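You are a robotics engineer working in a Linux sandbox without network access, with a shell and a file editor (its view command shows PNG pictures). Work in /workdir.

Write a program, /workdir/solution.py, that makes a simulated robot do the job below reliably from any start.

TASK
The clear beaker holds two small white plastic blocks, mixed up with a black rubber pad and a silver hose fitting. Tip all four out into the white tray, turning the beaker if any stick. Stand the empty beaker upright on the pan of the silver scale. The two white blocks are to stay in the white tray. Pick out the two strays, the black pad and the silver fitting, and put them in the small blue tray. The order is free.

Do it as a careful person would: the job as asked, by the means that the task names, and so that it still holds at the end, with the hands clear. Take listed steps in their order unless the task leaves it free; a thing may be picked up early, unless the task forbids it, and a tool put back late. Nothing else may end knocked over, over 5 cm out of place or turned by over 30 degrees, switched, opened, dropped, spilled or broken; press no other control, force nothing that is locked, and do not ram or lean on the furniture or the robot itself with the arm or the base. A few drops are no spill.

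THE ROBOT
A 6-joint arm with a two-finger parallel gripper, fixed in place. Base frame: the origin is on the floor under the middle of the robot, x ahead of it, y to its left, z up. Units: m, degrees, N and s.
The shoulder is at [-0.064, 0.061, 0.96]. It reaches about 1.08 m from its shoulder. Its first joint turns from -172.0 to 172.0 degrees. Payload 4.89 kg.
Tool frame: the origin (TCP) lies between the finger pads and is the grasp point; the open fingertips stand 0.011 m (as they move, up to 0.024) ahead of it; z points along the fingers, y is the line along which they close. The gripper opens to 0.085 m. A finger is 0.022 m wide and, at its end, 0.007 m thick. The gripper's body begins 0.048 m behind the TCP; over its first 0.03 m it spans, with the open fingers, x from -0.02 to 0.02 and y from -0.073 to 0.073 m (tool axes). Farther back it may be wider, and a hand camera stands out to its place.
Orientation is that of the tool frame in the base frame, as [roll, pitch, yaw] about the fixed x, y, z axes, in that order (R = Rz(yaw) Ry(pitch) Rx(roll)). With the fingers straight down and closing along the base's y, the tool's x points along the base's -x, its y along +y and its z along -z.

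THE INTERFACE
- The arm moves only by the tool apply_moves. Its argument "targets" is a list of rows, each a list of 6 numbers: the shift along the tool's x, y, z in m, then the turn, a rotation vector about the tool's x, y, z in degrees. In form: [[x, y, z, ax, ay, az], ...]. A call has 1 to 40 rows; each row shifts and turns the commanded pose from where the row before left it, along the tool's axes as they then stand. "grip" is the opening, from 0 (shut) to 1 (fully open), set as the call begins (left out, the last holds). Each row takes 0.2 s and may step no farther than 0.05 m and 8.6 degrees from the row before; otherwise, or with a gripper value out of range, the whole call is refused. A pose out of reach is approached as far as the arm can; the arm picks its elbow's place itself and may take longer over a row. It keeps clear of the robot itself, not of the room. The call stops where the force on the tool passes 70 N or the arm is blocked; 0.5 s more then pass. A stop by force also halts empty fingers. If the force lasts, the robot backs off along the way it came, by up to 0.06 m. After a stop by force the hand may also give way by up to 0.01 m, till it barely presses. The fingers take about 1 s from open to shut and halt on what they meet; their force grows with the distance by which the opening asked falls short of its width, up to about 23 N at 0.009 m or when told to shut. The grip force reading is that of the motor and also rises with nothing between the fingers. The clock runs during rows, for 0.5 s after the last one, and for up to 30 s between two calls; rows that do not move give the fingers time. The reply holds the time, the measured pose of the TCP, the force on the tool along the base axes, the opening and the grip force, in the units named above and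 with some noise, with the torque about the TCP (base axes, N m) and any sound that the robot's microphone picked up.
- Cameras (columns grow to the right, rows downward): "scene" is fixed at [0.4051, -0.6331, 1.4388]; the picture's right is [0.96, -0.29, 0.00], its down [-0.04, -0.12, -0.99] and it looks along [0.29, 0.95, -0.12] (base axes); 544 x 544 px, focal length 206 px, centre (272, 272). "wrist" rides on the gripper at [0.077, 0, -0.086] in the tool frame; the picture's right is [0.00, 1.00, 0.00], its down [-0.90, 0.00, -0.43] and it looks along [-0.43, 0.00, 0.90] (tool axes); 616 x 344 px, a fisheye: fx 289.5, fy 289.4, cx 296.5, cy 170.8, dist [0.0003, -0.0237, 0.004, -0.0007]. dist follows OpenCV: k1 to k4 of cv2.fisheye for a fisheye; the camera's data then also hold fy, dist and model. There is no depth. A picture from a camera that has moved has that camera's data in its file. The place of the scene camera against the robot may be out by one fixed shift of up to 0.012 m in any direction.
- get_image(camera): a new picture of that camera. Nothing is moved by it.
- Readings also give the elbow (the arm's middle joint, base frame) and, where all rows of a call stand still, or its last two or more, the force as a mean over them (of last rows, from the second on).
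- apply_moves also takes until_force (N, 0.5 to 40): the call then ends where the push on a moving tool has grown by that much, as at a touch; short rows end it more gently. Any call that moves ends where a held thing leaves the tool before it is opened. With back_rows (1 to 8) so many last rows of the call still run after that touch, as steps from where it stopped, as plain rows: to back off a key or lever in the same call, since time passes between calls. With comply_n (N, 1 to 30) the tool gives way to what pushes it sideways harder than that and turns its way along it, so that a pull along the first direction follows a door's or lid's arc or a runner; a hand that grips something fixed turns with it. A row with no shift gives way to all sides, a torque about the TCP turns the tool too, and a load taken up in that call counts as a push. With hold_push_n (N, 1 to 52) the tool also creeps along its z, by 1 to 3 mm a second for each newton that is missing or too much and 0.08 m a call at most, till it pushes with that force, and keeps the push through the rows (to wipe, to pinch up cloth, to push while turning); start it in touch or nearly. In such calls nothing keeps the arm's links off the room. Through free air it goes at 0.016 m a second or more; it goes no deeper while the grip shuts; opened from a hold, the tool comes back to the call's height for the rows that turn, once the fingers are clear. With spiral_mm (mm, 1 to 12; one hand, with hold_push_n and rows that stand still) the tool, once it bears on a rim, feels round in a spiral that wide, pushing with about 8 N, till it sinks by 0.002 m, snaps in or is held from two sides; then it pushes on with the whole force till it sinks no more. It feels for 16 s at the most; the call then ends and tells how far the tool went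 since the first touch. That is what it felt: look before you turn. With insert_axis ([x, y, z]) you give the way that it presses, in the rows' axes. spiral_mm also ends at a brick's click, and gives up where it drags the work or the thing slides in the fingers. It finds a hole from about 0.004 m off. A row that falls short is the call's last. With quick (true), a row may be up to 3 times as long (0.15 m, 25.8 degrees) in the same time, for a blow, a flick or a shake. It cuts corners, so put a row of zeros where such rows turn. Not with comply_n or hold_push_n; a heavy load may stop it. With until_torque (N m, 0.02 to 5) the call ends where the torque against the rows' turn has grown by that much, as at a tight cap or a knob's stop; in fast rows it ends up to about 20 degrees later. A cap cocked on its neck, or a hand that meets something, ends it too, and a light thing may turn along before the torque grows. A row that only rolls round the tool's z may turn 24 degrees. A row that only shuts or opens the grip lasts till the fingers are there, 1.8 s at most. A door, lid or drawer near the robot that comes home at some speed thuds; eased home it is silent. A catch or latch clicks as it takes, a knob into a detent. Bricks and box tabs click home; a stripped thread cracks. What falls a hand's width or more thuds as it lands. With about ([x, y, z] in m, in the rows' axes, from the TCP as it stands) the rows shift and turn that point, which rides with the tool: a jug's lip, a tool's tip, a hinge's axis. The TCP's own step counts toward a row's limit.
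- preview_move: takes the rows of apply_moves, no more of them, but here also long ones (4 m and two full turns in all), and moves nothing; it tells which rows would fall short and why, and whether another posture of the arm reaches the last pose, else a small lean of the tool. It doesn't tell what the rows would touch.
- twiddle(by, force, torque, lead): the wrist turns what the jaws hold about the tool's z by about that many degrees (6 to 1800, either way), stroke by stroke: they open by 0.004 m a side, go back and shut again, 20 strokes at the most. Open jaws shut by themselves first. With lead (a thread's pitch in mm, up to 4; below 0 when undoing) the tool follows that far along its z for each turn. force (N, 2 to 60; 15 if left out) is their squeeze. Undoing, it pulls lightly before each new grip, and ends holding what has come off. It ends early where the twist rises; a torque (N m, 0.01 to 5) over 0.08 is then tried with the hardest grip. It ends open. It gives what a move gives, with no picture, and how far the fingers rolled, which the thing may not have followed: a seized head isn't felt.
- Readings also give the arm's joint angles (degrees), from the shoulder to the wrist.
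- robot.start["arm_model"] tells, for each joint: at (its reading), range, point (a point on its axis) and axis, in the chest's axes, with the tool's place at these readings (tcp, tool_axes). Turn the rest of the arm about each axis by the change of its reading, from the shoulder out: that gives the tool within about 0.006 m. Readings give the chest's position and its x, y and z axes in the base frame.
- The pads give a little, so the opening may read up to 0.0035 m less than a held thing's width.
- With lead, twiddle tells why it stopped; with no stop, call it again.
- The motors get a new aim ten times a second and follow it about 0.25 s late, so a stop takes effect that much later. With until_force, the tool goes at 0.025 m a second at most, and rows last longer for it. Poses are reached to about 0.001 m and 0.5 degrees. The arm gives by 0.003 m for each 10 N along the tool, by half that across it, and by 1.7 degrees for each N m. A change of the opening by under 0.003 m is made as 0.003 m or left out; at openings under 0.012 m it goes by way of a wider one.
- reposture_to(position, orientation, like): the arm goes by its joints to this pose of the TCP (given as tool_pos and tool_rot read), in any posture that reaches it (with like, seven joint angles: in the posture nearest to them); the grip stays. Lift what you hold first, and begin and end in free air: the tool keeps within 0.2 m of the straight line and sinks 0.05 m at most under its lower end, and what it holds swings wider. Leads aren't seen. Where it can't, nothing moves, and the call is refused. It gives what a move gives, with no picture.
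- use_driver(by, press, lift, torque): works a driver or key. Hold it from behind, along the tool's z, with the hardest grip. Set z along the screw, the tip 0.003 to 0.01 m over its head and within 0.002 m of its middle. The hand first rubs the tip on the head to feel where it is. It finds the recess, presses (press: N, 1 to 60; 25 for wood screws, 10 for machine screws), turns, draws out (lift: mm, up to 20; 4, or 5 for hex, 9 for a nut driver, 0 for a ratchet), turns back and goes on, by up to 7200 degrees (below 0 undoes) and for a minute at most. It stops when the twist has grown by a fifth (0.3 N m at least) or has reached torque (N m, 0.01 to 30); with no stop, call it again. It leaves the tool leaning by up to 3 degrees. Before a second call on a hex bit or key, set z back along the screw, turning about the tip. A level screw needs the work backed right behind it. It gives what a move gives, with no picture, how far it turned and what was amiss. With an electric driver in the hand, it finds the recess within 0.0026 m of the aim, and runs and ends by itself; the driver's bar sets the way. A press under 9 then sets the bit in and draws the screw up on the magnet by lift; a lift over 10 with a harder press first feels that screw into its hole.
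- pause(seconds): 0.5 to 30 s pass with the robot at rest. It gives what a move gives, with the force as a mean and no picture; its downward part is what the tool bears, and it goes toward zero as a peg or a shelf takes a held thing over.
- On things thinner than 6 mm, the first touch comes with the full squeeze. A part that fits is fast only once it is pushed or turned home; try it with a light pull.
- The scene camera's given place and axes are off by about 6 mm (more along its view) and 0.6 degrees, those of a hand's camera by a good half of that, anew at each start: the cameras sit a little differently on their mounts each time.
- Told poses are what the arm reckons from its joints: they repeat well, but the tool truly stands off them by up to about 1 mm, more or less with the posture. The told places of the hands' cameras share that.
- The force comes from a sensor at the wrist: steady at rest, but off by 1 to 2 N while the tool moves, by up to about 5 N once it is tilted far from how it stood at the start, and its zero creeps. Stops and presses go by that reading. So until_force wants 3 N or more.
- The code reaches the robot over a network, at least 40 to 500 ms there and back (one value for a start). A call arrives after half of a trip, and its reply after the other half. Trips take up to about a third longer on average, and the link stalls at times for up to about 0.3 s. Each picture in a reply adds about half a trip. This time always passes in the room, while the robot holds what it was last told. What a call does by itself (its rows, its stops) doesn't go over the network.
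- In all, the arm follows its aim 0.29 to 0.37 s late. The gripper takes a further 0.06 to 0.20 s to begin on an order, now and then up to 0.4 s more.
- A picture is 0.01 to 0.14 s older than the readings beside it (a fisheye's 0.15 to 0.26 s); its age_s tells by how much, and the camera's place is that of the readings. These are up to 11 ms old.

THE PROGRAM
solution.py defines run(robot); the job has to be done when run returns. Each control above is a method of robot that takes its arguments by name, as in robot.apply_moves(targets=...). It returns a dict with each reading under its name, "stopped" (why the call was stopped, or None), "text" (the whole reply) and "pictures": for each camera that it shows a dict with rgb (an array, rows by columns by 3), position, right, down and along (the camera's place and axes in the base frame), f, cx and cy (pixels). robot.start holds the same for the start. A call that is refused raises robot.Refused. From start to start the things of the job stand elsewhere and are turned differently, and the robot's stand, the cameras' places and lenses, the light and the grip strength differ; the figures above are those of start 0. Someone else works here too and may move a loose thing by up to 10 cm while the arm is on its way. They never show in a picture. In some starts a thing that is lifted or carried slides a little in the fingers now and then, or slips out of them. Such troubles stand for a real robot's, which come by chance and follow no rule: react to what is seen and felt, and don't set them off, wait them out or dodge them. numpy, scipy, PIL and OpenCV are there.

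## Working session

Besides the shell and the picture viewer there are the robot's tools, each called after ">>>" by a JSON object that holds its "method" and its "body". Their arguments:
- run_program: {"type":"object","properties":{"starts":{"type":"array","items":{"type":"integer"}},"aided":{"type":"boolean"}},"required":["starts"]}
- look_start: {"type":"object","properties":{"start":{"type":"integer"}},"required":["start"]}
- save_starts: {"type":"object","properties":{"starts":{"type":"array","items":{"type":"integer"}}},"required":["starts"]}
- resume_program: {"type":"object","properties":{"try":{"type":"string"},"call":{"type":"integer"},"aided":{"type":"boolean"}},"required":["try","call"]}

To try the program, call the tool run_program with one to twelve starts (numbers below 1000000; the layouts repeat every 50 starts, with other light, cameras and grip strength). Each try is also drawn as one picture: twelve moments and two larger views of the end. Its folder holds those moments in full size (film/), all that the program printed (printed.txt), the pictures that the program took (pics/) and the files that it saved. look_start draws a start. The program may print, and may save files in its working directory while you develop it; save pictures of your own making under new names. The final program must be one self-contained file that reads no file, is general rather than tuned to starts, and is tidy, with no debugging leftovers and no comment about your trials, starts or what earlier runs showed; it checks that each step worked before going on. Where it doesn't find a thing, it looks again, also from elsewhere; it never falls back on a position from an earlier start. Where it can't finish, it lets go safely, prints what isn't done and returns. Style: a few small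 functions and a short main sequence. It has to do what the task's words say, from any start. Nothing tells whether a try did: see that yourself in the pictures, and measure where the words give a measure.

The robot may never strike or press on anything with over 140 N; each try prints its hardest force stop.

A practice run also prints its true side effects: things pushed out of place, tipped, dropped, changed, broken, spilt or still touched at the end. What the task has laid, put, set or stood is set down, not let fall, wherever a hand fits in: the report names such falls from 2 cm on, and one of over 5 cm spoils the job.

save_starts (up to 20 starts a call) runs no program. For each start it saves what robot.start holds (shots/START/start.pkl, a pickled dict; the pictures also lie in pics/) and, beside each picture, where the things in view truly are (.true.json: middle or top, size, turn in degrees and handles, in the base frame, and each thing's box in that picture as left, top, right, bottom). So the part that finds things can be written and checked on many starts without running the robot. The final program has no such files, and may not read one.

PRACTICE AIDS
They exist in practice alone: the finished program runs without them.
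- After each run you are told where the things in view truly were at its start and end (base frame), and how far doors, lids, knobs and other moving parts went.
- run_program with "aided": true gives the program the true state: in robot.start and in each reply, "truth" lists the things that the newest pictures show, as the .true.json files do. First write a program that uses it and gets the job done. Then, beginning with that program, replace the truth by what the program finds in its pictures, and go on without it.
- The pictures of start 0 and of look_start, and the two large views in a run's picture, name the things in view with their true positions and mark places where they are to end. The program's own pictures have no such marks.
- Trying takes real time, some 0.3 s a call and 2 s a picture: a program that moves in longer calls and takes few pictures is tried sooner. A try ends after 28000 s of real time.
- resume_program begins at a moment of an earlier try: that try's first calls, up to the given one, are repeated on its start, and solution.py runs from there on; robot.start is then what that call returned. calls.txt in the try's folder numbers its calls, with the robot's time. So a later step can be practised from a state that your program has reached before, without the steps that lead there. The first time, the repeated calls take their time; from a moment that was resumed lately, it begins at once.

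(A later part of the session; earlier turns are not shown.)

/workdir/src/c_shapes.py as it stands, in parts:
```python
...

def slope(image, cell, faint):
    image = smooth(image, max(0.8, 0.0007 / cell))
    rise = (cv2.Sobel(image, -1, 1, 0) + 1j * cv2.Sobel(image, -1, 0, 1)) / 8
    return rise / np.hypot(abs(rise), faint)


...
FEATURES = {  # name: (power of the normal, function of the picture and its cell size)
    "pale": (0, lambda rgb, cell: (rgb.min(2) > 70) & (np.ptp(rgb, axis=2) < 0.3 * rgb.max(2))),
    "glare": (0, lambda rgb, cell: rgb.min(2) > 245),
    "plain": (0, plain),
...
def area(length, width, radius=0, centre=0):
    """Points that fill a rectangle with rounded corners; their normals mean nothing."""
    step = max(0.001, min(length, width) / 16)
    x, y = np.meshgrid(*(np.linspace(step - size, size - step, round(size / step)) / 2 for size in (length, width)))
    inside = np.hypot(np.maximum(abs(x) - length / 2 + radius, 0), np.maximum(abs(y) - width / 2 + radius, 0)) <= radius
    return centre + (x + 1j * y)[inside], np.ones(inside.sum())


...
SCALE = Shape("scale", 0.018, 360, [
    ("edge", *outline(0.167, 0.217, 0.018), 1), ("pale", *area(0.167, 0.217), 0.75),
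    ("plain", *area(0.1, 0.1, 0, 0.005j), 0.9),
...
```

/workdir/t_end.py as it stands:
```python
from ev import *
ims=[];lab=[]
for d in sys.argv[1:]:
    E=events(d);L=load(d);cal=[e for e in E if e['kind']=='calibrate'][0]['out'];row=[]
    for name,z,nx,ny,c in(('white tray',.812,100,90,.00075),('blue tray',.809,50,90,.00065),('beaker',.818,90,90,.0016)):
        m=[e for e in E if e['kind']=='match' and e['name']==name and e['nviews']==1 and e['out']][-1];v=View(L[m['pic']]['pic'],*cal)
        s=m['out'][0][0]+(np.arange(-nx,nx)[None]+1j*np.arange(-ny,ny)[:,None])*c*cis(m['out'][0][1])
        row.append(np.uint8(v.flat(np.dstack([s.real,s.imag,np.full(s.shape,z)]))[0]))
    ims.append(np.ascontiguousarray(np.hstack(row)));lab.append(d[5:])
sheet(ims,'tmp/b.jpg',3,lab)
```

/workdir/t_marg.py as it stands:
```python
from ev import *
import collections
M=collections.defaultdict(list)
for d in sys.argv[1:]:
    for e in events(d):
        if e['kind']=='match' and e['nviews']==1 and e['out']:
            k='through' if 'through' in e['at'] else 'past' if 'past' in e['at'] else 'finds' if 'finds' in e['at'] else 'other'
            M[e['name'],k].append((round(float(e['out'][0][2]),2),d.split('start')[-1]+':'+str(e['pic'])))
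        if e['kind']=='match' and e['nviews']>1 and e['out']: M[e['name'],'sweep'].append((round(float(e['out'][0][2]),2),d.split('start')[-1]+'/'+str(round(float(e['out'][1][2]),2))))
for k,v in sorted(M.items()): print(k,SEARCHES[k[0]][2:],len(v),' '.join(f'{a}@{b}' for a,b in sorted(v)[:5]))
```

```bash
cd /workdir && python - <<'E'
p='src/b_see.py';s=open(p).read()
import glob
for p in glob.glob('src/*.py'):
    s=open(p).read();o=s
    s=s.replace('''def slope(image, cell, faint):''','''def colourless(rgb, least):
    return (rgb.min(2) > least) & (np.ptp(rgb, axis=2) < 0.3 * rgb.max(2))


def slope(image, cell, faint):''')
    s=s.replace('''    "pale": (0, lambda rgb, cell: (rgb.min(2) > 70) & (np.ptp(rgb, axis=2) < 0.3 * rgb.max(2))),
''','''    "pale": (0, lambda rgb, cell: colourless(rgb, 70)),
    "steel": (0, lambda rgb, cell: colourless(rgb, 45)),
''')
    s=s.replace('''("pale", *area(0.167, 0.217), 0.75)''','''("steel", *area(0.167, 0.217), 0.75)''')
    if s!=o: open(p,'w').write(s);print('edited',p)
E
./build.sh dev
```

```text
edited src/c_shapes.py
1075 solution.py
```

>>> {"method": "run_program", "body": {"starts": [401,403,404,405,407,408,409,410,413,415,421,426]}}

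```text
start 401: the program ran to its end; ended at 349 s after 137 calls; force stops 0; side effects: none; picture: runs/046_start401/film.png
truly, at the start (base frame, m): lab beaker middle [0.501, 0.339, 0.847], turned 27.0 degrees; weighing tray middle [0.757, 0.081, 0.817], turned 31.0 degrees; bench scale pan top [0.616, 0.555, 0.818], turned -45.0 degrees; weighing tray top [0.757, 0.081, 0.804], turned 31.0 degrees; spacer tray middle [0.939, -0.082, 0.807], turned -98.0 degrees
truly, at the end (base frame, m): lab beaker middle [0.611, 0.544, 0.865], turned 39.0 degrees; weighing tray middle [0.757, 0.08, 0.817], turned 31.0 degrees; bench scale pan top [0.616, 0.555, 0.818], turned -45.0 degrees; guide block middle [0.731, 0.05, 0.809], turned -117.0 degrees; weighing tray top [0.757, 0.08, 0.804], turned 31.0 degrees; guide block middle [0.756, 0.029, 0.809], turned -8.0 degrees; spare clamp pad middle [0.92, -0.075, 0.809], turned 92.0 degrees; spacer tray middle [0.938, -0.087, 0.807], turned -97.0 degrees; hose fitting middle [0.968, -0.095, 0.811], turned 87.0 degrees; reset button middle [0.884, 0.184, 0.86], slid to -0.0 (shut 0.0, open 0.004); start button middle [0.925, 0.143, 0.86], slid to -0.0 (shut 0.0, open 0.004); mode dial middle [0.849, 0.255, 0.864], turned to 0.0 degrees (shut 0.0, open 120.0); tester power switch middle [0.8, 0.303, 0.864], turned to 60.0 degrees (shut 0.0, open 60.0); emergency stop button middle [0.965, 0.194, 0.878], slid to 0.0 (shut 0.0, open 0.008); print button middle [0.743, 0.4, 0.89], slid to -0.0 (shut 0.0, open 0.004); printer switch middle [0.708, 0.446, 0.895], turned to 60.0 degrees (shut 0.0, open 60.0)
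truly, parts that move: reset button slides from 0 (shut) to 4 (open) mm: -0 at the start, -0 to -0 on the way, -0 at the end; emergency stop button slides from 0 (shut) to 8 (open) mm: 0 at the start, 0 to 0 on the way, 0 at the end; mode dial turns from 0 (shut) to 120 (open) degrees: 0 at the start, 0 to 0 on the way, 0 at the end; tester power switch turns from 0 (shut) to 60 (open) degrees: 60 at the start, 60 to 60 on the way, 60 at the end; start button slides from 0 (shut) to 4 (open) mm: -0 at the start, -0 to -0 on the way, -0 at the end; printer switch turns from 0 (shut) to 60 (open) degrees: 60 at the start, 60 to 60 on the way, 60 at the end; bench scale tare button slides from 0 (shut) to 2 (open) mm: -0 at the start, -0 to -0 on the way, -0 at the end; print button slides from 0 (shut) to 4 (open) mm: -0 at the start, -0 to -0 on the way, -0 at the end

start 403: the program ran to its end; ended at 360 s after 141 calls; force stops 0; side effects: none; picture: runs/046_start403/film.png
truly, at the start (base frame, m): lab beaker middle [0.52, 0.187, 0.847], turned -81.0 degrees; weighing tray middle [0.759, 0.005, 0.817], turned 34.0 degrees; bench scale pan top [0.578, 0.479, 0.818], turned -45.0 degrees; weighing tray top [0.759, 0.005, 0.804], turned 34.0 degrees; spare clamp pad middle [0.539, 0.175, 0.819], turned -81.0 degrees; spacer tray middle [1.022, -0.301, 0.807], turned -131.0 degrees; bench scale tare button middle [0.544, 0.367, 0.819], slid to -0.0 (shut 0.0, open 0.002); bench scale middle [0.566, 0.467, 0.809], turned -45.0 degrees; printer switch middle [0.779, 0.375, 0.895], turned to 60.0 degrees (shut 0.0, open 60.0)
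truly, at the end (base frame, m): lab beaker middle [0.578, 0.48, 0.865], turned -35.0 degrees; weighing tray middle [0.759, 0.005, 0.817], turned 34.0 degrees; bench scale pan top [0.578, 0.479, 0.818], turned -45.0 degrees; guide block middle [0.733, -0.065, 0.813], turned 85.0 degrees; weighing tray top [0.759, 0.005, 0.804], turned 34.0 degrees; guide block middle [0.76, -0.014, 0.809], turned 90.0 degrees; spare clamp pad middle [1.011, -0.292, 0.809], turned -86.0 degrees; spacer tray middle [1.021, -0.304, 0.807], turned -131.0 degrees; hose fitting middle [1.044, -0.313, 0.811], turned 171.0 degrees; reset button middle [0.955, 0.113, 0.86], slid to -0.0 (shut 0.0, open 0.004); mode dial middle [0.919, 0.184, 0.864], turned to 0.0 degrees (shut 0.0, open 120.0); tester power switch middle [0.871, 0.232, 0.864], turned to 60.0 degrees (shut 0.0, open 60.0); start button middle [0.996, 0.072, 0.86], slid to -0.0 (shut 0.0, open 0.004); print button middle [0.814, 0.329, 0.89], slid to -0.0 (shut 0.0, open 0.004); emergency stop button middle [1.036, 0.124, 0.878], slid to 0.0 (shut 0.0, open 0.008); printer switch middle [0.779, 0.375, 0.895], turned to 60.0 degrees (shut 0.0, open 60.0)
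truly, parts that move: bench scale tare button slides from 0 (shut) to 2 (open) mm: -0 at the start, -0 to -0 on the way, -0 at the end; printer switch turns from 0 (shut) to 60 (open) degrees: 60 at the start, 60 to 60 on the way, 60 at the end; start button slides from 0 (shut) to 4 (open) mm: -0 at the start, -0 to -0 on the way, -0 at the end; reset button slides from 0 (shut) to 4 (open) mm: -0 at the start, -0 to -0 on the way, -0 at the end; alcohol dispenser dish slides from 0 (shut) to 12 (open) mm: -0 at the start, -0 to -0 on the way, -0 at the end; tester power switch turns from 0 (shut) to 60 (open) degrees: 60 at the start, 60 to 60 on the way, 60 at the end; print button slides from 0 (shut) to 4 (open) mm: -0 at the start, -0 to -0 on the way, -0 at the end; mode dial turns from 0 (shut) to 120 (open) degrees: 0 at the start, 0 to 0 on the way, 0 at the end

start 404: the program ran to its end; ended at 348 s after 143 calls; force stops 0; side effects: none; picture: runs/046_start404/film.png
truly, at the start (base frame, m): lab beaker middle [0.47, 0.183, 0.847], turned -36.0 degrees; weighing tray middle [0.841, -0.131, 0.817], turned 98.0 degrees; bench scale pan top [0.655, 0.516, 0.818], turned -45.0 degrees; weighing tray top [0.841, -0.131, 0.804], turned 98.0 degrees; spacer tray middle [0.993, -0.327, 0.807], turned -27.0 degrees
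truly, at the end (base frame, m): lab beaker middle [0.651, 0.515, 0.865], turned 16.0 degrees; weighing tray middle [0.841, -0.131, 0.817], turned 98.0 degrees; bench scale pan top [0.655, 0.516, 0.818], turned -45.0 degrees; guide block middle [0.881, -0.097, 0.812], turned 11.0 degrees; weighing tray top [0.841, -0.131, 0.804], turned 98.0 degrees; guide block middle [0.884, -0.174, 0.812], turned -153.0 degrees; spare clamp pad middle [1.006, -0.309, 0.809], turned 28.0 degrees; spacer tray middle [0.992, -0.329, 0.807], turned -27.0 degrees; hose fitting middle [0.985, -0.349, 0.811], turned -102.0 degrees; start button middle [0.96, 0.107, 0.86], slid to -0.0 (shut 0.0, open 0.004); reset button middle [0.919, 0.148, 0.86], slid to -0.0 (shut 0.0, open 0.004); emergency stop button middle [1.001, 0.159, 0.878], slid to 0.0 (shut 0.0, open 0.008); plug-in relay middle [1.096, -0.028, 0.81], turned 135.0 degrees; mode dial middle [0.884, 0.219, 0.864], turned to 0.0 degrees (shut 0.0, open 120.0); relay tray middle [1.124, -0.035, 0.809], turned 135.0 degrees; tester power switch middle [0.836, 0.267, 0.864], turned to 60.0 degrees (shut 0.0, open 60.0)
truly, parts that move: reset button slides from 0 (shut) to 4 (open) mm: -0 at the start, -0 to -0 on the way, -0 at the end; start button slides from 0 (shut) to 4 (open) mm: -0 at the start, -0 to -0 on the way, -0 at the end; alcohol dispenser dish slides from 0 (shut) to 12 (open) mm: -0 at the start, -0 to -0 on the way, -0 at the end; printer switch turns from 0 (shut) to 60 (open) degrees: 60 at the start, 60 to 60 on the way, 60 at the end; bench scale tare button slides from 0 (shut) to 2 (open) mm: -0 at the start, -0 to -0 on the way, -0 at the end; print button slides from 0 (shut) to 4 (open) mm: -0 at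 the start, -0 to -0 on the way, -0 at the end; tester power switch turns from 0 (shut) to 60 (open) degrees: 60 at the start, 60 to 60 on the way, 60 at the end; mode dial turns from 0 (shut) to 120 (open) degrees: 0 at the start, 0 to 0 on the way, 0 at the end

start 405: the program ran to its end; ended at 389 s after 137 calls; force stops 0; side effects: none; picture: runs/046_start405/film.png
truly, at the start (base frame, m): lab beaker middle [0.542, 0.176, 0.847], turned 141.0 degrees; weighing tray middle [0.634, 0.008, 0.817], turned 127.0 degrees; bench scale pan top [0.521, 0.493, 0.818], turned -45.0 degrees; weighing tray top [0.634, 0.008, 0.804], turned 127.0 degrees; spacer tray middle [0.964, -0.18, 0.807], turned 83.0 degrees
truly, at the end (base frame, m): lab beaker middle [0.523, 0.492, 0.865], turned -166.0 degrees; weighing tray middle [0.634, 0.008, 0.817], turned 127.0 degrees; bench scale pan top [0.521, 0.493, 0.818], turned -45.0 degrees; guide block middle [0.576, 0.016, 0.809], turned 68.0 degrees; weighing tray top [0.634, 0.008, 0.804], turned 127.0 degrees; guide block middle [0.637, 0.03, 0.809], turned 57.0 degrees; spare clamp pad middle [0.946, -0.181, 0.809], turned -97.0 degrees; spacer tray middle [0.963, -0.182, 0.807], turned 83.0 degrees; hose fitting middle [0.991, -0.185, 0.815], turned -58.0 degrees; tester power switch middle [0.8, 0.232, 0.864], turned to 60.0 degrees (shut 0.0, open 60.0); mode dial middle [0.849, 0.184, 0.864], turned to 0.0 degrees (shut 0.0, open 120.0); reset button middle [0.884, 0.113, 0.86], slid to -0.0 (shut 0.0, open 0.004); print button middle [0.743, 0.329, 0.89], slid to -0.0 (shut 0.0, open 0.004); printer switch middle [0.708, 0.375, 0.895], turned to 60.0 degrees (shut 0.0, open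 60.0); emergency stop button middle [0.965, 0.124, 0.878], slid to 0.0 (shut 0.0, open 0.008)
truly, parts that move: bench scale tare button slides from 0 (shut) to 2 (open) mm: -0 at the start, -0 to -0 on the way, -0 at the end; printer switch turns from 0 (shut) to 60 (open) degrees: 60 at the start, 60 to 60 on the way, 60 at the end; print button slides from 0 (shut) to 4 (open) mm: -0 at the start, -0 to -0 on the way, -0 at the end; emergency stop button slides from 0 (shut) to 8 (open) mm: 0 at the start, 0 to 0 on the way, 0 at the end; mode dial turns from 0 (shut) to 120 (open) degrees: 0 at the start, 0 to 0 on the way, 0 at the end; tester power switch turns from 0 (shut) to 60 (open) degrees: 60 at the start, 60 to 60 on the way, 60 at the end; start button slides from 0 (shut) to 4 (open) mm: -0 at the start, -0 to -0 on the way, -0 at the end; reset button slides from 0 (shut) to 4 (open) mm: -0 at the start, -0 to -0 on the way, -0 at the end

start 407: the program ran to its end; ended at 432 s after 168 calls; force stops 0; side effects: none; picture: runs/046_start407/film.png
truly, at the start (base frame, m): lab beaker middle [0.741, 0.163, 0.847], turned -50.0 degrees; weighing tray middle [0.871, -0.158, 0.817], turned -51.0 degrees; bench scale pan top [0.575, 0.547, 0.818], turned -45.0 degrees; weighing tray top [0.871, -0.158, 0.804], turned -51.0 degrees; spacer tray middle [0.996, -0.281, 0.807], turned -83.0 degrees; bench scale tare button middle [0.54, 0.434, 0.819], slid to -0.0 (shut 0.0, open 0.002); printer switch middle [0.743, 0.411, 0.895], turned to 60.0 degrees (shut 0.0, open 60.0); bench scale middle [0.562, 0.534, 0.809], turned -45.0 degrees; print button middle [0.779, 0.364, 0.89], slid to -0.0 (shut 0.0, open 0.004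)
truly, at the end (base frame, m): lab beaker middle [0.572, 0.546, 0.865], turned -17.0 degrees; weighing tray middle [0.871, -0.159, 0.817], turned -50.0 degrees; bench scale pan top [0.575, 0.547, 0.818], turned -45.0 degrees; guide block middle [0.885, -0.104, 0.812], turned 79.0 degrees; weighing tray top [0.871, -0.159, 0.804], turned -50.0 degrees; guide block middle [0.914, -0.164, 0.809], turned -119.0 degrees; spare clamp pad middle [0.98, -0.282, 0.809], turned 32.0 degrees; spacer tray middle [0.995, -0.279, 0.807], turned -83.0 degrees; hose fitting middle [1.02, -0.279, 0.811], turned -8.0 degrees; start button middle [0.96, 0.107, 0.86], slid to -0.0 (shut 0.0, open 0.004); reset button middle [0.919, 0.148, 0.86], slid to -0.0 (shut 0.0, open 0.004); plug-in relay middle [1.096, -0.028, 0.81], turned 135.0 degrees; emergency stop button middle [1.001, 0.159, 0.878], slid to 0.0 (shut 0.0, open 0.008); relay tray middle [1.124, -0.035, 0.809], turned 135.0 degrees; mode dial middle [0.884, 0.219, 0.864], turned to 0.0 degrees (shut 0.0, open 120.0); plug-in relay middle [1.153, -0.042, 0.81], turned 135.0 degrees
truly, parts that move: bench scale tare button slides from 0 (shut) to 2 (open) mm: -0 at the start, -0 to -0 on the way, -0 at the end; printer switch turns from 0 (shut) to 60 (open) degrees: 60 at the start, 60 to 60 on the way, 60 at the end; print button slides from 0 (shut) to 4 (open) mm: -0 at the start, -0 to -0 on the way, -0 at the end; start button slides from 0 (shut) to 4 (open) mm: -0 at the start, -0 to -0 on the way, -0 at the end; reset button slides from 0 (shut) to 4 (open) mm: -0 at the start, -0 to -0 on the way, -0 at the end; alcohol dispenser dish slides from 0 (shut) to 12 (open) mm: -0 at the start, -0 to -0 on the way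, -0 at the end; tester power switch turns from 0 (shut) to 60 (open) degrees: 60 at the start, 60 to 60 on the way, 60 at the end; emergency stop button slides from 0 (shut) to 8 (open) mm: 0 at the start, 0 to 0 on the way, 0 at the end

start 408: the program ran to its end; ended at 346 s after 137 calls; force stops 0; side effects: none; picture: runs/046_start408/film.png
truly, at the start (base frame, m): lab beaker middle [0.433, 0.269, 0.847], turned -56.0 degrees; weighing tray middle [0.632, 0.098, 0.817], turned 63.0 degrees; bench scale pan top [0.532, 0.575, 0.818], turned -45.0 degrees; guide block middle [0.422, 0.275, 0.809], turned -56.0 degrees; weighing tray top [0.632, 0.098, 0.804], turned 63.0 degrees; guide block middle [0.446, 0.28, 0.809], turned -56.0 degrees; spare clamp pad middle [0.455, 0.266, 0.819], turned -56.0 degrees; spacer tray middle [0.928, -0.274, 0.807], turned -149.0 degrees; hose fitting middle [0.434, 0.253, 0.815], turned -56.0 degrees; printer switch middle [0.708, 0.446, 0.895], turned to 60.0 degrees (shut 0.0, open 60.0); print button middle [0.743, 0.4, 0.89], slid to -0.0 (shut 0.0, open 0.004); bench scale tare button middle [0.498, 0.462, 0.819], slid to -0.0 (shut 0.0, open 0.002); tester power switch middle [0.8, 0.303, 0.864], turned to 60.0 degrees (shut 0.0, open 60.0); bench scale middle [0.52, 0.562, 0.809], turned -45.0 degrees; mode dial middle [0.849, 0.255, 0.864], turned to 0.0 degrees (shut 0.0, open 120.0); label roll middle [0.79, 0.486, 0.833], turned 135.0 degrees
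truly, at the end (base frame, m): lab beaker middle [0.531, 0.572, 0.865], turned -9.0 degrees; weighing tray middle [0.632, 0.097, 0.817], turned 64.0 degrees; bench scale pan top [0.532, 0.575, 0.818], turned -45.0 degrees; guide block middle [0.673, 0.133, 0.813], turned -120.0 degrees; weighing tray top [0.632, 0.097, 0.804], turned 64.0 degrees; guide block middle [0.6, 0.136, 0.809], turned 147.0 degrees; spare clamp pad middle [0.918, -0.256, 0.809], turned 133.0 degrees; spacer tray middle [0.922, -0.272, 0.807], turned -152.0 degrees; hose fitting middle [0.934, -0.293, 0.811], turned 74.0 degrees; tester power switch middle [0.8, 0.303, 0.864], turned to 60.0 degrees (shut 0.0, open 60.0); mode dial middle [0.849, 0.255, 0.864], turned to 0.0 degrees (shut 0.0, open 120.0); reset button middle [0.884, 0.184, 0.86], slid to -0.0 (shut 0.0, open 0.004); print button middle [0.743, 0.4, 0.89], slid to -0.0 (shut 0.0, open 0.004); printer switch middle [0.708, 0.446, 0.895], turned to 60.0 degrees (shut 0.0, open 60.0); emergency stop button middle [0.965, 0.194, 0.878], slid to 0.0 (shut 0.0, open 0.008)
truly, parts that move: printer switch turns from 0 (shut) to 60 (open) degrees: 60 at the start, 60 to 60 on the way, 60 at the end; print button slides from 0 (shut) to 4 (open) mm: -0 at the start, -0 to -0 on the way, -0 at the end; bench scale tare button slides from 0 (shut) to 2 (open) mm: -0 at the start, -0 to -0 on the way, -0 at the end; tester power switch turns from 0 (shut) to 60 (open) degrees: 60 at the start, 60 to 60 on the way, 60 at the end; mode dial turns from 0 (shut) to 120 (open) degrees: 0 at the start, 0 to 0 on the way, 0 at the end; start button slides from 0 (shut) to 4 (open) mm: -0 at the start, -0 to -0 on the way, -0 at the end;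 alcohol dispenser dish slides from 0 (shut) to 12 (open) mm: -0 at the start, -0 to -0 on the way, -0 at the end; reset button slides from 0 (shut) to 4 (open) mm: -0 at the start, -0 to -0 on the way, -0 at the end

start 409: the program ran to its end; ended at 534 s after 217 calls; force stops 0; side effects: none; picture: runs/046_start409/film.png
truly, at the start (base frame, m): lab beaker middle [0.754, 0.078, 0.847], turned -22.0 degrees; weighing tray middle [0.87, -0.06, 0.817], turned -63.0 degrees; bench scale pan top [0.653, 0.518, 0.818], turned -45.0 degrees; weighing tray top [0.87, -0.06, 0.804], turned -63.0 degrees; spacer tray middle [0.948, -0.235, 0.807], turned -90.0 degrees
truly, at the end (base frame, m): lab beaker middle [0.651, 0.515, 0.865], turned 11.0 degrees; weighing tray middle [0.87, -0.06, 0.817], turned -63.0 degrees; bench scale pan top [0.653, 0.518, 0.818], turned -45.0 degrees; guide block middle [0.916, -0.09, 0.809], turned 137.0 degrees; weighing tray top [0.87, -0.06, 0.804], turned -63.0 degrees; guide block middle [0.876, -0.024, 0.809], turned 152.0 degrees; spare clamp pad middle [0.932, -0.236, 0.819], turned -123.0 degrees; spacer tray middle [0.948, -0.235, 0.807], turned -90.0 degrees; hose fitting middle [0.972, -0.235, 0.811], turned 86.0 degrees; start button middle [0.96, 0.107, 0.86], slid to -0.0 (shut 0.0, open 0.004); reset button middle [0.919, 0.148, 0.86], slid to -0.0 (shut 0.0, open 0.004); emergency stop button middle [1.001, 0.159, 0.878], slid to 0.0 (shut 0.0, open 0.008); mode dial middle [0.884, 0.219, 0.864], turned to 0.0 degrees (shut 0.0, open 120.0); plug-in relay middle [1.096, -0.028, 0.81], turned 135.0 degrees; tester power switch middle [0.836, 0.267, 0.864], turned to 60.0 degrees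 (shut 0.0, open 60.0); relay tray middle [1.124, -0.035, 0.809], turned 135.0 degrees
truly, parts that move: emergency stop button slides from 0 (shut) to 8 (open) mm: 0 at the start, 0 to 0 on the way, 0 at the end; start button slides from 0 (shut) to 4 (open) mm: -0 at the start, -0 to -0 on the way, -0 at the end; reset button slides from 0 (shut) to 4 (open) mm: -0 at the start, -0 to -0 on the way, -0 at the end; printer switch turns from 0 (shut) to 60 (open) degrees: 60 at the start, 60 to 60 on the way, 60 at the end; bench scale tare button slides from 0 (shut) to 2 (open) mm: -0 at the start, -0 to -0 on the way, -0 at the end; print button slides from 0 (shut) to 4 (open) mm: -0 at the start, -0 to -0 on the way, -0 at the end; alcohol dispenser dish slides from 0 (shut) to 12 (open) mm: -0 at the start, -0 to -0 on the way, -0 at the end; tester power switch turns from 0 (shut) to 60 (open) degrees: 60 at the start, 60 to 60 on the way, 60 at the end
trouble: the beaker has shifted in the fingers
trouble: stopped in row 1: the held thing left the tool; the commanded pose is now the measured one

start 410: the program ran to its end; ended at 568 s after 210 calls; force stops 0; side effects: none; picture: runs/046_start410/film.png
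truly, at the start (base frame, m): lab beaker middle [0.413, 0.285, 0.847], turned -170.0 degrees; weighing tray middle [0.711, -0.045, 0.817], turned -80.0 degrees; bench scale pan top [0.56, 0.54, 0.818], turned -45.0 degrees; weighing tray top [0.711, -0.045, 0.804], turned -80.0 degrees; spacer tray middle [0.96, -0.184, 0.807], turned -176.0 degrees; reset button middle [0.849, 0.148, 0.86], slid to -0.0 (shut 0.0, open 0.004); tester power switch middle [0.765, 0.267, 0.864], turned to 60.0 degrees (shut 0.0, open 60.0)
truly, at the end (base frame, m): lab beaker middle [0.563, 0.537, 0.865], turned -127.0 degrees; weighing tray middle [0.706, -0.047, 0.817], turned -81.0 degrees; bench scale pan top [0.56, 0.54, 0.818], turned -45.0 degrees; guide block middle [0.694, -0.1, 0.813], turned -56.0 degrees; weighing tray top [0.706, -0.047, 0.804], turned -81.0 degrees; guide block middle [0.68, -0.023, 0.812], turned 74.0 degrees; spare clamp pad middle [0.964, -0.206, 0.809], turned -40.0 degrees; spacer tray middle [0.961, -0.186, 0.807], turned -176.0 degrees; hose fitting middle [0.962, -0.162, 0.811], turned -93.0 degrees; reset button middle [0.849, 0.148, 0.86], slid to -0.0 (shut 0.0, open 0.004); start button middle [0.89, 0.107, 0.86], slid to -0.0 (shut 0.0, open 0.004); mode dial middle [0.813, 0.219, 0.864], turned to 0.0 degrees (shut 0.0, open 120.0); emergency stop button middle [0.93, 0.159, 0.878], slid to 0.0 (shut 0.0, open 0.008); tester power switch middle [0.765, 0.267, 0.864], turned to 60.0 degrees (shut 0.0, open 60.0)
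truly, parts that move: reset button slides from 0 (shut) to 4 (open) mm: -0 at the start, -0 to -0 on the way, -0 at the end; tester power switch turns from 0 (shut) to 60 (open) degrees: 60 at the start, 60 to 60 on the way, 60 at the end; print button slides from 0 (shut) to 4 (open) mm: -0 at the start, -0 to -0 on the way, -0 at the end; printer switch turns from 0 (shut) to 60 (open) degrees: 60 at the start, 60 to 60 on the way, 60 at the end; bench scale tare button slides from 0 (shut) to 2 (open) mm: -0 at the start, -0 to -0 on the way, -0 at the end; emergency stop button slides from 0 (shut) to 8 (open) mm: 0 at the start, 0 to 0 on the way, 0 at the end; mode dial turns from 0 (shut) to 120 (open) degrees: 0 at the start, 0 to 0 on the way, 0 at the end; start button slides from 0 (shut) to 4 (open) mm: -0 at the start, -0 to -0 on the way, -0 at the end

start 413: the program ran to its end; ended at 423 s after 162 calls; force stops 0; side effects: none; picture: runs/046_start413/film.png
truly, at the start (base frame, m): lab beaker middle [0.749, 0.028, 0.847], turned -120.0 degrees; weighing tray middle [0.822, 0.143, 0.817], turned -39.0 degrees; bench scale pan top [0.655, 0.586, 0.818], turned -45.0 degrees; weighing tray top [0.822, 0.143, 0.804], turned -39.0 degrees; spacer tray middle [1.061, -0.229, 0.807], turned -114.0 degrees
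truly, at the end (base frame, m): lab beaker middle [0.654, 0.586, 0.865], turned -79.0 degrees; weighing tray middle [0.82, 0.142, 0.817], turned -39.0 degrees; bench scale pan top [0.655, 0.586, 0.818], turned -45.0 degrees; guide block middle [0.795, 0.185, 0.813], turned -2.0 degrees; weighing tray top [0.82, 0.142, 0.804], turned -39.0 degrees; guide block middle [0.79, 0.112, 0.812], turned 9.0 degrees; spare clamp pad middle [1.083, -0.238, 0.809], turned 77.0 degrees; spacer tray middle [1.057, -0.233, 0.807], turned -112.0 degrees; hose fitting middle [1.042, -0.226, 0.811], turned -92.0 degrees; reset button middle [0.919, 0.219, 0.86], slid to -0.0 (shut 0.0, open 0.004); start button middle [0.96, 0.178, 0.86], slid to -0.0 (shut 0.0, open 0.004); mode dial middle [0.884, 0.29, 0.864], turned to 0.0 degrees (shut 0.0, open 120.0); tester power switch middle [0.836, 0.338, 0.864], turned to 60.0 degrees (shut 0.0, open 60.0); emergency stop button middle [1.001, 0.23, 0.878], slid to 0.0 (shut 0.0, open 0.008); print button middle [0.779, 0.435, 0.89], slid to -0.0 (shut 0.0, open 0.004); printer switch middle [0.743, 0.482, 0.895], turned to 60.0 degrees (shut 0.0, open 60.0)
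truly, parts that move: start button slides from 0 (shut) to 4 (open) mm: -0 at the start, -0 to -0 on the way, -0 at the end; alcohol dispenser dish slides from 0 (shut) to 12 (open) mm: -0 at the start, -0 to -0 on the way, -0 at the end; printer switch turns from 0 (shut) to 60 (open) degrees: 60 at the start, 60 to 60 on the way, 60 at the end; bench scale tare button slides from 0 (shut) to 2 (open) mm: -0 at the start, -0 to -0 on the way, -0 at the end; print button slides from 0 (shut) to 4 (open) mm: -0 at the start, -0 to -0 on the way, -0 at the end; tester power switch turns from 0 (shut) to 60 (open) degrees: 60 at the start, 60 to 60 on the way, 60 at the end; mode dial turns from 0 (shut) to 120 (open) degrees: 0 at the start, 0 to 0 on the way, 0 at the end; reset button slides from 0 (shut) to 4 (open) mm: -0 at the start, -0 to -0 on the way, -0 at the end

start 415: the program ran to its end; ended at 423 s after 154 calls; force stops 0; side effects: none; picture: runs/046_start415/film.png
truly, at the start (base frame, m): lab beaker middle [0.591, 0.206, 0.847], turned -142.0 degrees; weighing tray middle [0.677, 0.073, 0.817], turned -150.0 degrees; bench scale pan top [0.566, 0.605, 0.818], turned -45.0 degrees; guide block middle [0.596, 0.218, 0.809], turned -142.0 degrees; weighing tray top [0.677, 0.073, 0.804], turned -150.0 degrees; spacer tray middle [0.977, -0.04, 0.807], turned 49.0 degrees
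truly, at the end (base frame, m): lab beaker middle [0.568, 0.603, 0.865], turned -113.0 degrees; weighing tray middle [0.678, 0.072, 0.817], turned -150.0 degrees; bench scale pan top [0.566, 0.605, 0.818], turned -45.0 degrees; guide block middle [0.686, 0.128, 0.812], turned 8.0 degrees; weighing tray top [0.678, 0.072, 0.804], turned -150.0 degrees; guide block middle [0.629, 0.086, 0.813], turned -61.0 degrees; spare clamp pad middle [0.963, -0.025, 0.809], turned 105.0 degrees; spacer tray middle [0.973, -0.038, 0.807], turned 49.0 degrees; hose fitting middle [0.988, -0.05, 0.811], turned -81.0 degrees; tester power switch middle [0.836, 0.267, 0.864], turned to 60.0 degrees (shut 0.0, open 60.0); mode dial middle [0.884, 0.219, 0.864], turned to 0.0 degrees (shut 0.0, open 120.0); reset button middle [0.919, 0.148, 0.86], slid to -0.0 (shut 0.0, open 0.004); print button middle [0.779, 0.364, 0.89], slid to -0.0 (shut 0.0, open 0.004); start button middle [0.96, 0.107, 0.86], slid to -0.0 (shut 0.0, open 0.004); printer switch middle [0.743, 0.411, 0.895], turned to 60.0 degrees (shut 0.0, open 60.0)
truly, parts that move: bench scale tare button slides from 0 (shut) to 2 (open) mm: -0 at the start, -0 to -0 on the way, -0 at the end; start button slides from 0 (shut) to 4 (open) mm: -0 at the start, -0 to -0 on the way, -0 at the end; reset button slides from 0 (shut) to 4 (open) mm: -0 at the start, -0 to -0 on the way, -0 at the end; emergency stop button slides from 0 (shut) to 8 (open) mm: 0 at the start, 0 to 0 on the way, 0 at the end; mode dial turns from 0 (shut) to 120 (open) degrees: 0 at the start, 0 to 0 on the way, 0 at the end; tester power switch turns from 0 (shut) to 60 (open) degrees: 60 at the start, 60 to 60 on the way, 60 at the end; alcohol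 dispenser dish slides from 0 (shut) to 12 (open) mm: -0 at the start, -0 to -0 on the way, -0 at the end; printer switch turns from 0 (shut) to 60 (open) degrees: 60 at the start, 60 to 60 on the way, 60 at the end

start 421: the program ran to its end; ended at 333 s after 140 calls; force stops 0; side effects: none; picture: runs/046_start421/film.png
truly, at the start (base frame, m): lab beaker middle [0.54, 0.147, 0.847], turned 75.0 degrees; weighing tray middle [0.849, -0.021, 0.817], turned -97.0 degrees; bench scale pan top [0.667, 0.504, 0.818], turned -45.0 degrees; weighing tray top [0.849, -0.021, 0.804], turned -97.0 degrees; spare clamp pad middle [0.528, 0.166, 0.819], turned 75.0 degrees; spacer tray middle [1.006, -0.128, 0.807], turned 45.0 degrees; hose fitting middle [0.552, 0.159, 0.815], turned 75.0 degrees
truly, at the end (base frame, m): lab beaker middle [0.663, 0.502, 0.865], turned 124.0 degrees; weighing tray middle [0.849, -0.021, 0.817], turned -97.0 degrees; bench scale pan top [0.667, 0.504, 0.818], turned -45.0 degrees; guide block middle [0.844, 0.019, 0.809], turned 21.0 degrees; weighing tray top [0.849, -0.021, 0.804], turned -97.0 degrees; guide block middle [0.893, -0.008, 0.812], turned -118.0 degrees; spare clamp pad middle [1.023, -0.143, 0.809], turned -67.0 degrees; spacer tray middle [1.006, -0.128, 0.807], turned 45.0 degrees; hose fitting middle [0.991, -0.114, 0.811], turned -87.0 degrees; reset button middle [0.955, 0.113, 0.86], slid to -0.0 (shut 0.0, open 0.004); start button middle [0.996, 0.072, 0.86], slid to -0.0 (shut 0.0, open 0.004); mode dial middle [0.919, 0.184, 0.864], turned to 0.0 degrees (shut 0.0, open 120.0); tester power switch middle [0.871, 0.232, 0.864], turned to 60.0 degrees (shut 0.0, open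 60.0); emergency stop button middle [1.036, 0.124, 0.878], slid to 0.0 (shut 0.0, open 0.008); print button middle [0.814, 0.329, 0.89], slid to -0.0 (shut 0.0, open 0.004); plug-in relay middle [1.131, -0.064, 0.81], turned 135.0 degrees
truly, parts that move: emergency stop button slides from 0 (shut) to 8 (open) mm: 0 at the start, 0 to 0 on the way, 0 at the end; mode dial turns from 0 (shut) to 120 (open) degrees: 0 at the start, 0 to 0 on the way, 0 at the end; tester power switch turns from 0 (shut) to 60 (open) degrees: 60 at the start, 60 to 60 on the way, 60 at the end; start button slides from 0 (shut) to 4 (open) mm: -0 at the start, -0 to -0 on the way, -0 at the end; reset button slides from 0 (shut) to 4 (open) mm: -0 at the start, -0 to -0 on the way, -0 at the end; alcohol dispenser dish slides from 0 (shut) to 12 (open) mm: -0 at the start, -0 to -0 on the way, -0 at the end; printer switch turns from 0 (shut) to 60 (open) degrees: 60 at the start, 60 to 60 on the way, 60 at the end; bench scale tare button slides from 0 (shut) to 2 (open) mm: -0 at the start, -0 to -0 on the way, -0 at the end

start 426: the program ran to its end; ended at 395 s after 139 calls; force stops 0; side effects: none; picture: runs/046_start426/film.png
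truly, at the start (base frame, m): lab beaker middle [0.446, 0.308, 0.847], turned -65.0 degrees; weighing tray middle [0.813, 0.151, 0.817], turned -47.0 degrees; bench scale pan top [0.634, 0.608, 0.818], turned -45.0 degrees; weighing tray top [0.813, 0.151, 0.804], turned -47.0 degrees; spacer tray middle [1.003, -0.075, 0.807], turned 176.0 degrees; parts bin middle [0.014, 0.75, 1.093], turned 135.0 degrees
truly, at the end (base frame, m): lab beaker middle [0.632, 0.607, 0.865], turned -32.0 degrees; weighing tray middle [0.813, 0.151, 0.817], turned -47.0 degrees; bench scale pan top [0.634, 0.608, 0.818], turned -45.0 degrees; guide block middle [0.84, 0.114, 0.809], turned 0.0 degrees; weighing tray top [0.813, 0.151, 0.804], turned -47.0 degrees; guide block middle [0.825, 0.183, 0.809], turned 130.0 degrees; spare clamp pad middle [1.003, -0.058, 0.809], turned 153.0 degrees; spacer tray middle [1.002, -0.08, 0.807], turned 178.0 degrees; hose fitting middle [1.006, -0.102, 0.815], turned -118.0 degrees; tester power switch middle [0.907, 0.267, 0.864], turned to 60.0 degrees (shut 0.0, open 60.0); mode dial middle [0.955, 0.219, 0.864], turned to 0.0 degrees (shut 0.0, open 120.0); print button middle [0.849, 0.364, 0.89], slid to -0.0 (shut 0.0, open 0.004); reset button middle [0.99, 0.148, 0.86], slid to -0.0 (shut 0.0, open 0.004); printer switch middle [0.814, 0.411, 0.895], turned to 60.0 degrees (shut 0.0, open 60.0); start button middle [1.031, 0.107, 0.86], slid to -0.0 (shut 0.0, open 0.004); emergency stop button middle [1.071, 0.159, 0.878], slid to 0.0 (shut 0.0, open 0.008)
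truly, parts that move: emergency stop button slides from 0 (shut) to 8 (open) mm: 0 at the start, 0 to 0 on the way, 0 at the end; start button slides from 0 (shut) to 4 (open) mm: -0 at the start, -0 to -0 on the way, -0 at the end; reset button slides from 0 (shut) to 4 (open) mm: -0 at the start, -0 to -0 on the way, -0 at the end; mode dial turns from 0 (shut) to 120 (open) degrees: 0 at the start, 0 to 0 on the way, 0 at the end; tester power switch turns from 0 (shut) to 60 (open) degrees: 60 at the start, 60 to 60 on the way, 60 at the end; alcohol dispenser dish slides from 0 (shut) to 12 (open) mm: -0 at the start, -0 to -0 on the way, -0 at the end; bench scale tare button slides from 0 (shut) to 2 (open) mm: -0 at the start, -0 to -0 on the way, -0 at the end; printer switch turns from 0 (shut) to 60 (open) degrees: 60 at the start, 60 to 60 on the way, 60 at the end
```

```bash
cd /workdir; ls runs/046_start409 && python ev.py x runs/046_start409 runs/046_start410 runs/046_start407 runs/046_start413 && python t_marg.py runs/046_* && python t_end.py runs/046_*
```

```text
calls.txt
ev.pkl
film
film.png
log.pkl
pics
printed.txt
solution.py

== runs/046_start409
  take_beaker Trouble the beaker has shifted in the fingers;  check_hold Trouble the beaker has shifted in the fingers;  trouble the beaker has shifted in the fingers;   #50 t124 attempts/let_go/stand_beaker/feel/follow {'until_force': 4} z0.9076 w68.5 f[ 1.9  0.7 -0.6] stopped in row 9: the force on the tool changed by as much a
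  plan_pour -95;  shows_through_beaker True;   #85 t218 attempts/weigh/stand_beaker/feel/follow {'until_force': 4} z0.8869 w67.5 f[ 1.   1.3 -1.3] stopped in row 22: the force on the tool changed by as much 
  is_on_pan True;
  parts pic23 fitting7:0.59 pad9:0.61 block10:0.97 block10:0.96;
  parts pic24 fitting7:0.63 pad9:0.61 block10:0.98 block10:0.97;  pick pad merit5.2 w3 o12 4.5;   #108 t281 sort_strays/move_to_blue/locate/look/travel/go/follow {} z0.8879 w0.0 f[ 0.6  0.  -0.8] stopped in row 1: the held thing left the tool; the commande
  trouble stopped in row 1: the held thing left the tool; the commanded pose is now the measured one;  covered_in [];
  parts pic34 fitting7:0.61 pad9:0.61 block10:0.97 block10:0.96;  pick fitting merit4.8 w15 o24 16.0;  covered_in [];  covered_in [317];
  parts pic37 pad9:0.61 block10:0.97 block10:0.97;  move_aside block merit1.5 w23 o32 ;  pick block merit1.5 w23 o32 22.7;
  parts pic38 pad9:0.60 block10:0.97 block10:0.97;  pick pad merit5.5 w14 o23 14.1;  covered_in [317];  covered_in [327, 135];  is_on_pan True;
  parts pic43 block10:0.98 block10:0.97;
== runs/046_start410
  plan_pour -67;  shows_through_beaker True;   #65 t180 attempts/weigh/stand_beaker/feel/follow {'until_force': 4} z0.8845 w69.2 f[-0.3 -0.9  1.5] stopped in row 22: the force on the tool changed by as much 
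  is_on_pan True;
  parts pic20 fitting7:0.63 block17:0.96 block17:0.95;
  parts pic21 fitting7:0.63 block17:0.96 block17:0.95;
  parts pic22 fitting7:0.63 block17:0.96 block17:0.95;
  parts pic23 fitting7:0.63 block17:0.96 block17:0.95 pad6:0.54;
  parts pic24 fitting7:0.70 block17:0.96 block17:0.95;
  parts pic25 fitting7:0.70 block17:0.96 block17:0.95;
  parts pic26 fitting7:0.70 block17:0.96 block17:0.95;
  parts pic27 fitting7:0.70 block17:0.96 block17:0.95 pad6:0.53;  move_aside block merit3.9 w17 o26 ;  pick block merit3.9 w17 o26 18.1;
  parts pic28 fitting7:0.72 pad6:0.91 block17:0.96 block17:0.95;  drag_free drag ;   #118 t309 sort_strays/drag_free/lower/feel/follow {'until_force': 4} z0.8417 w0.0 f[0.3 0.  0.6] stopped in row 12: the force on the tool changed by as much 

  parts pic29 fitting7:0.70 pad6:0.92 block17:0.97 block17:0.95;  drag_free drag ;   #128 t344 sort_strays/drag_free/lower/feel/follow {'until_force': 4} z0.8418 w0.0 f[ 0.4 -0.1  1.1] stopped in row 12: the force on the tool changed by as much 

  parts pic30 fitting7:0.86 pad6:0.94 block17:0.96 block17:0.96;  pick pad merit4.3 w14 o23 14.1;  covered_in [];  covered_in [214];
  parts pic33 fitting7:0.90 block17:0.97 block17:0.96;  drag_free drag ;   #159 t432 sort_strays/drag_free/lower/feel/follow {'until_force': 4} z0.8419 w0.0 f[0.1 0.4 0.8] stopped in row 12: the force on the tool changed by as much 

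  parts pic34 fitting7:0.87 block17:0.96 block17:0.96;  drag_free drag ;   #169 t465 sort_strays/drag_free/lower/feel/follow {'until_force': 4} z0.8419 w0.0 f[0.3 0.5 1.1] stopped in row 12: the force on the tool changed by as much 

  parts pic35 fitting7:0.90 block17:0.97 block17:0.95;  pick fitting merit4.7 w15 o24 15.9;  covered_in [222];  covered_in [211, 334];  is_on_pan True;
  parts pic40 block17:0.97 block17:0.96;
== runs/046_start407
  plan_pour -101;  shows_through_beaker True;   #65 t177 attempts/weigh/stand_beaker/feel/follow {'until_force': 4} z0.8837 w68.9 f[-1.3 -1.3  1.5] stopped in row 23: the force on the tool changed by as much 
  is_on_pan True;
  parts pic20 fitting7:0.86 pad6:0.92 block17:0.96 block10:0.96;
  parts pic21 fitting7:0.89 pad6:0.94 block17:0.97 block10:0.96;  move_aside block merit5.2 w16 o25 ;  pick block merit5.2 w16 o25 16.1;
  parts pic22 fitting7:0.87 pad6:0.93 block17:0.97 block10:0.96;  drag_free drag ;   #102 t280 sort_strays/drag_free/lower/feel/follow {'until_force': 4} z0.8422 w0.0 f[ 1.  -0.7  2. ] stopped in row 12: the force on the tool changed by as much 

  parts pic23 fitting7:0.92 pad6:0.93 block10:0.97 block17:0.96;  pick fitting merit3.4 w22 o31 22.7;  covered_in [];  covered_in [330];
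  parts pic26 pad6:0.95 block10:0.97 block17:0.96;  pick pad merit5.3 w3 o12 4.6;  covered_in [341];  covered_in [329, 205];  is_on_pan True;
  parts pic31 block10:0.96 block17:0.96;
== runs/046_start413
  plan_pour -88;  shows_through_beaker True;   #65 t174 attempts/weigh/stand_beaker/feel/follow {'until_force': 4} z0.8873 w70.3 f[-0.3  2.6 -0.6] stopped in row 22: the force on the tool changed by as much 
  is_on_pan True;
  parts pic20 fitting7:0.88 pad6:0.92 block17:0.96 block17:0.96;
  parts pic21 fitting7:0.89 pad6:0.92 block17:0.97 block17:0.95;  pick pad merit4.3 w14 o23 14.3;  covered_in [];   #92 t250 sort_strays/move_to_blue/set_down/feel/follow {'until_force': 4} z0.8301 w14.3 f[0.1 1.4 0.7] stopped in row 14: the force on the tool changed by as much 
  covered_in [233];
  parts pic24 fitting7:0.89 block17:0.97 block17:0.95;  move_aside block merit3.4 w17 o26 ;  pick block merit3.4 w17 o26 16.1;   #110 t292 sort_strays/move_aside/set_down/feel/follow {'until_force': 4} z0.8321 w16.1 f[-0.3 -0.5  1.5] stopped in row 14: the force on the tool changed by as much 

  parts pic25 fitting7:0.91 block17:0.96 block17:0.93;  drag_free drag ;   #121 t325 sort_strays/drag_free/lower/feel/follow {'until_force': 4} z0.8417 w0.0 f[-0.7 -0.4  0.6] stopped in row 13: the force on the tool changed by as much 

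  parts pic26 fitting7:0.92 block17:0.96 block17:0.93;  pick fitting merit3.5 w15 o24 14.0;  covered_in [241];   #138 t378 sort_strays/move_to_blue/set_down/feel/follow {'until_force': 4} z0.8308 w14.0 f[0.7 1.  0.8] stopped in row 14: the force on the tool changed by as much 
  covered_in [227, 327];  is_on_pan True;
  parts pic31 block17:0.96 block17:0.94;('beaker', 'finds') (0.41, 0.48) 12 0.73@410:10 0.73@415:10 0.79@421:10 0.8@413:10 0.83@403:11
('beaker', 'other') (0.41, 0.48) 37 0.78@401:19 0.81@415:11 0.81@426:11 0.82@408:11 0.82@409:11
('beaker', 'sweep') (0.41, 0.48) 12 0.57@410/0.29 0.58@409/0.36 0.6@401/0.33 0.63@407/0.31 0.66@404/0.31
('blue tray', 'finds') (0.45, 0.55) 13 0.96@403:7 0.96@404:7 0.96@413:7 0.96@421:7 0.97@401:7
('blue tray', 'other') (0.45, 0.55) 49 0.91@403:27 0.91@413:22 0.93@409:35 0.93@413:27 0.94@403:24
('blue tray', 'sweep') (0.45, 0.55) 13 0.74@410/0.03 0.88@407/0.02 0.89@426/0.12 0.9@401/0.02 0.9@405/0.04
('scale', 'finds') (0.35, 0.28) 13 0.2@403:8 0.35@403:9 0.51@407:8 0.54@408:8 0.54@409:8
('scale', 'other') (0.35, 0.28) 25 0.28@403:19 0.36@403:29 0.47@405:18 0.48@405:27 0.48@409:21
('scale', 'past') (0.35, 0.28) 12 0.5@415:16 0.59@426:16 0.6@413:16 0.61@404:16 0.61@408:16
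('scale', 'sweep') (0.35, 0.28) 12 0.41@403/0.39 0.65@421/0.21 0.68@405/0.23 0.68@407/0.29 0.75@401/0.29
('white tray', 'finds') (0.17, 0.32) 12 0.7@403:10 0.9@404:9 0.9@408:9 0.92@426:9 0.93@405:9
('white tray', 'other') (0.17, 0.32) 60 0.84@403:26 0.87@404:24 0.88@403:23 0.9@410:29 0.9@426:20
('white tray', 'past') (0.17, 0.32) 12 0.59@403:14 0.64@426:13 0.66@408:13 0.67@401:13 0.68@407:13
('white tray', 'sweep') (0.17, 0.32) 12 0.3@403/0.1 0.4@407/0.1 0.44@404/0.09 0.47@401/0.08 0.51@409/0.09
('white tray', 'through') (0.17, 0.32) 12 0.41@413:14 0.48@426:14 0.53@408:14 0.57@405:14 0.57@407:14
```

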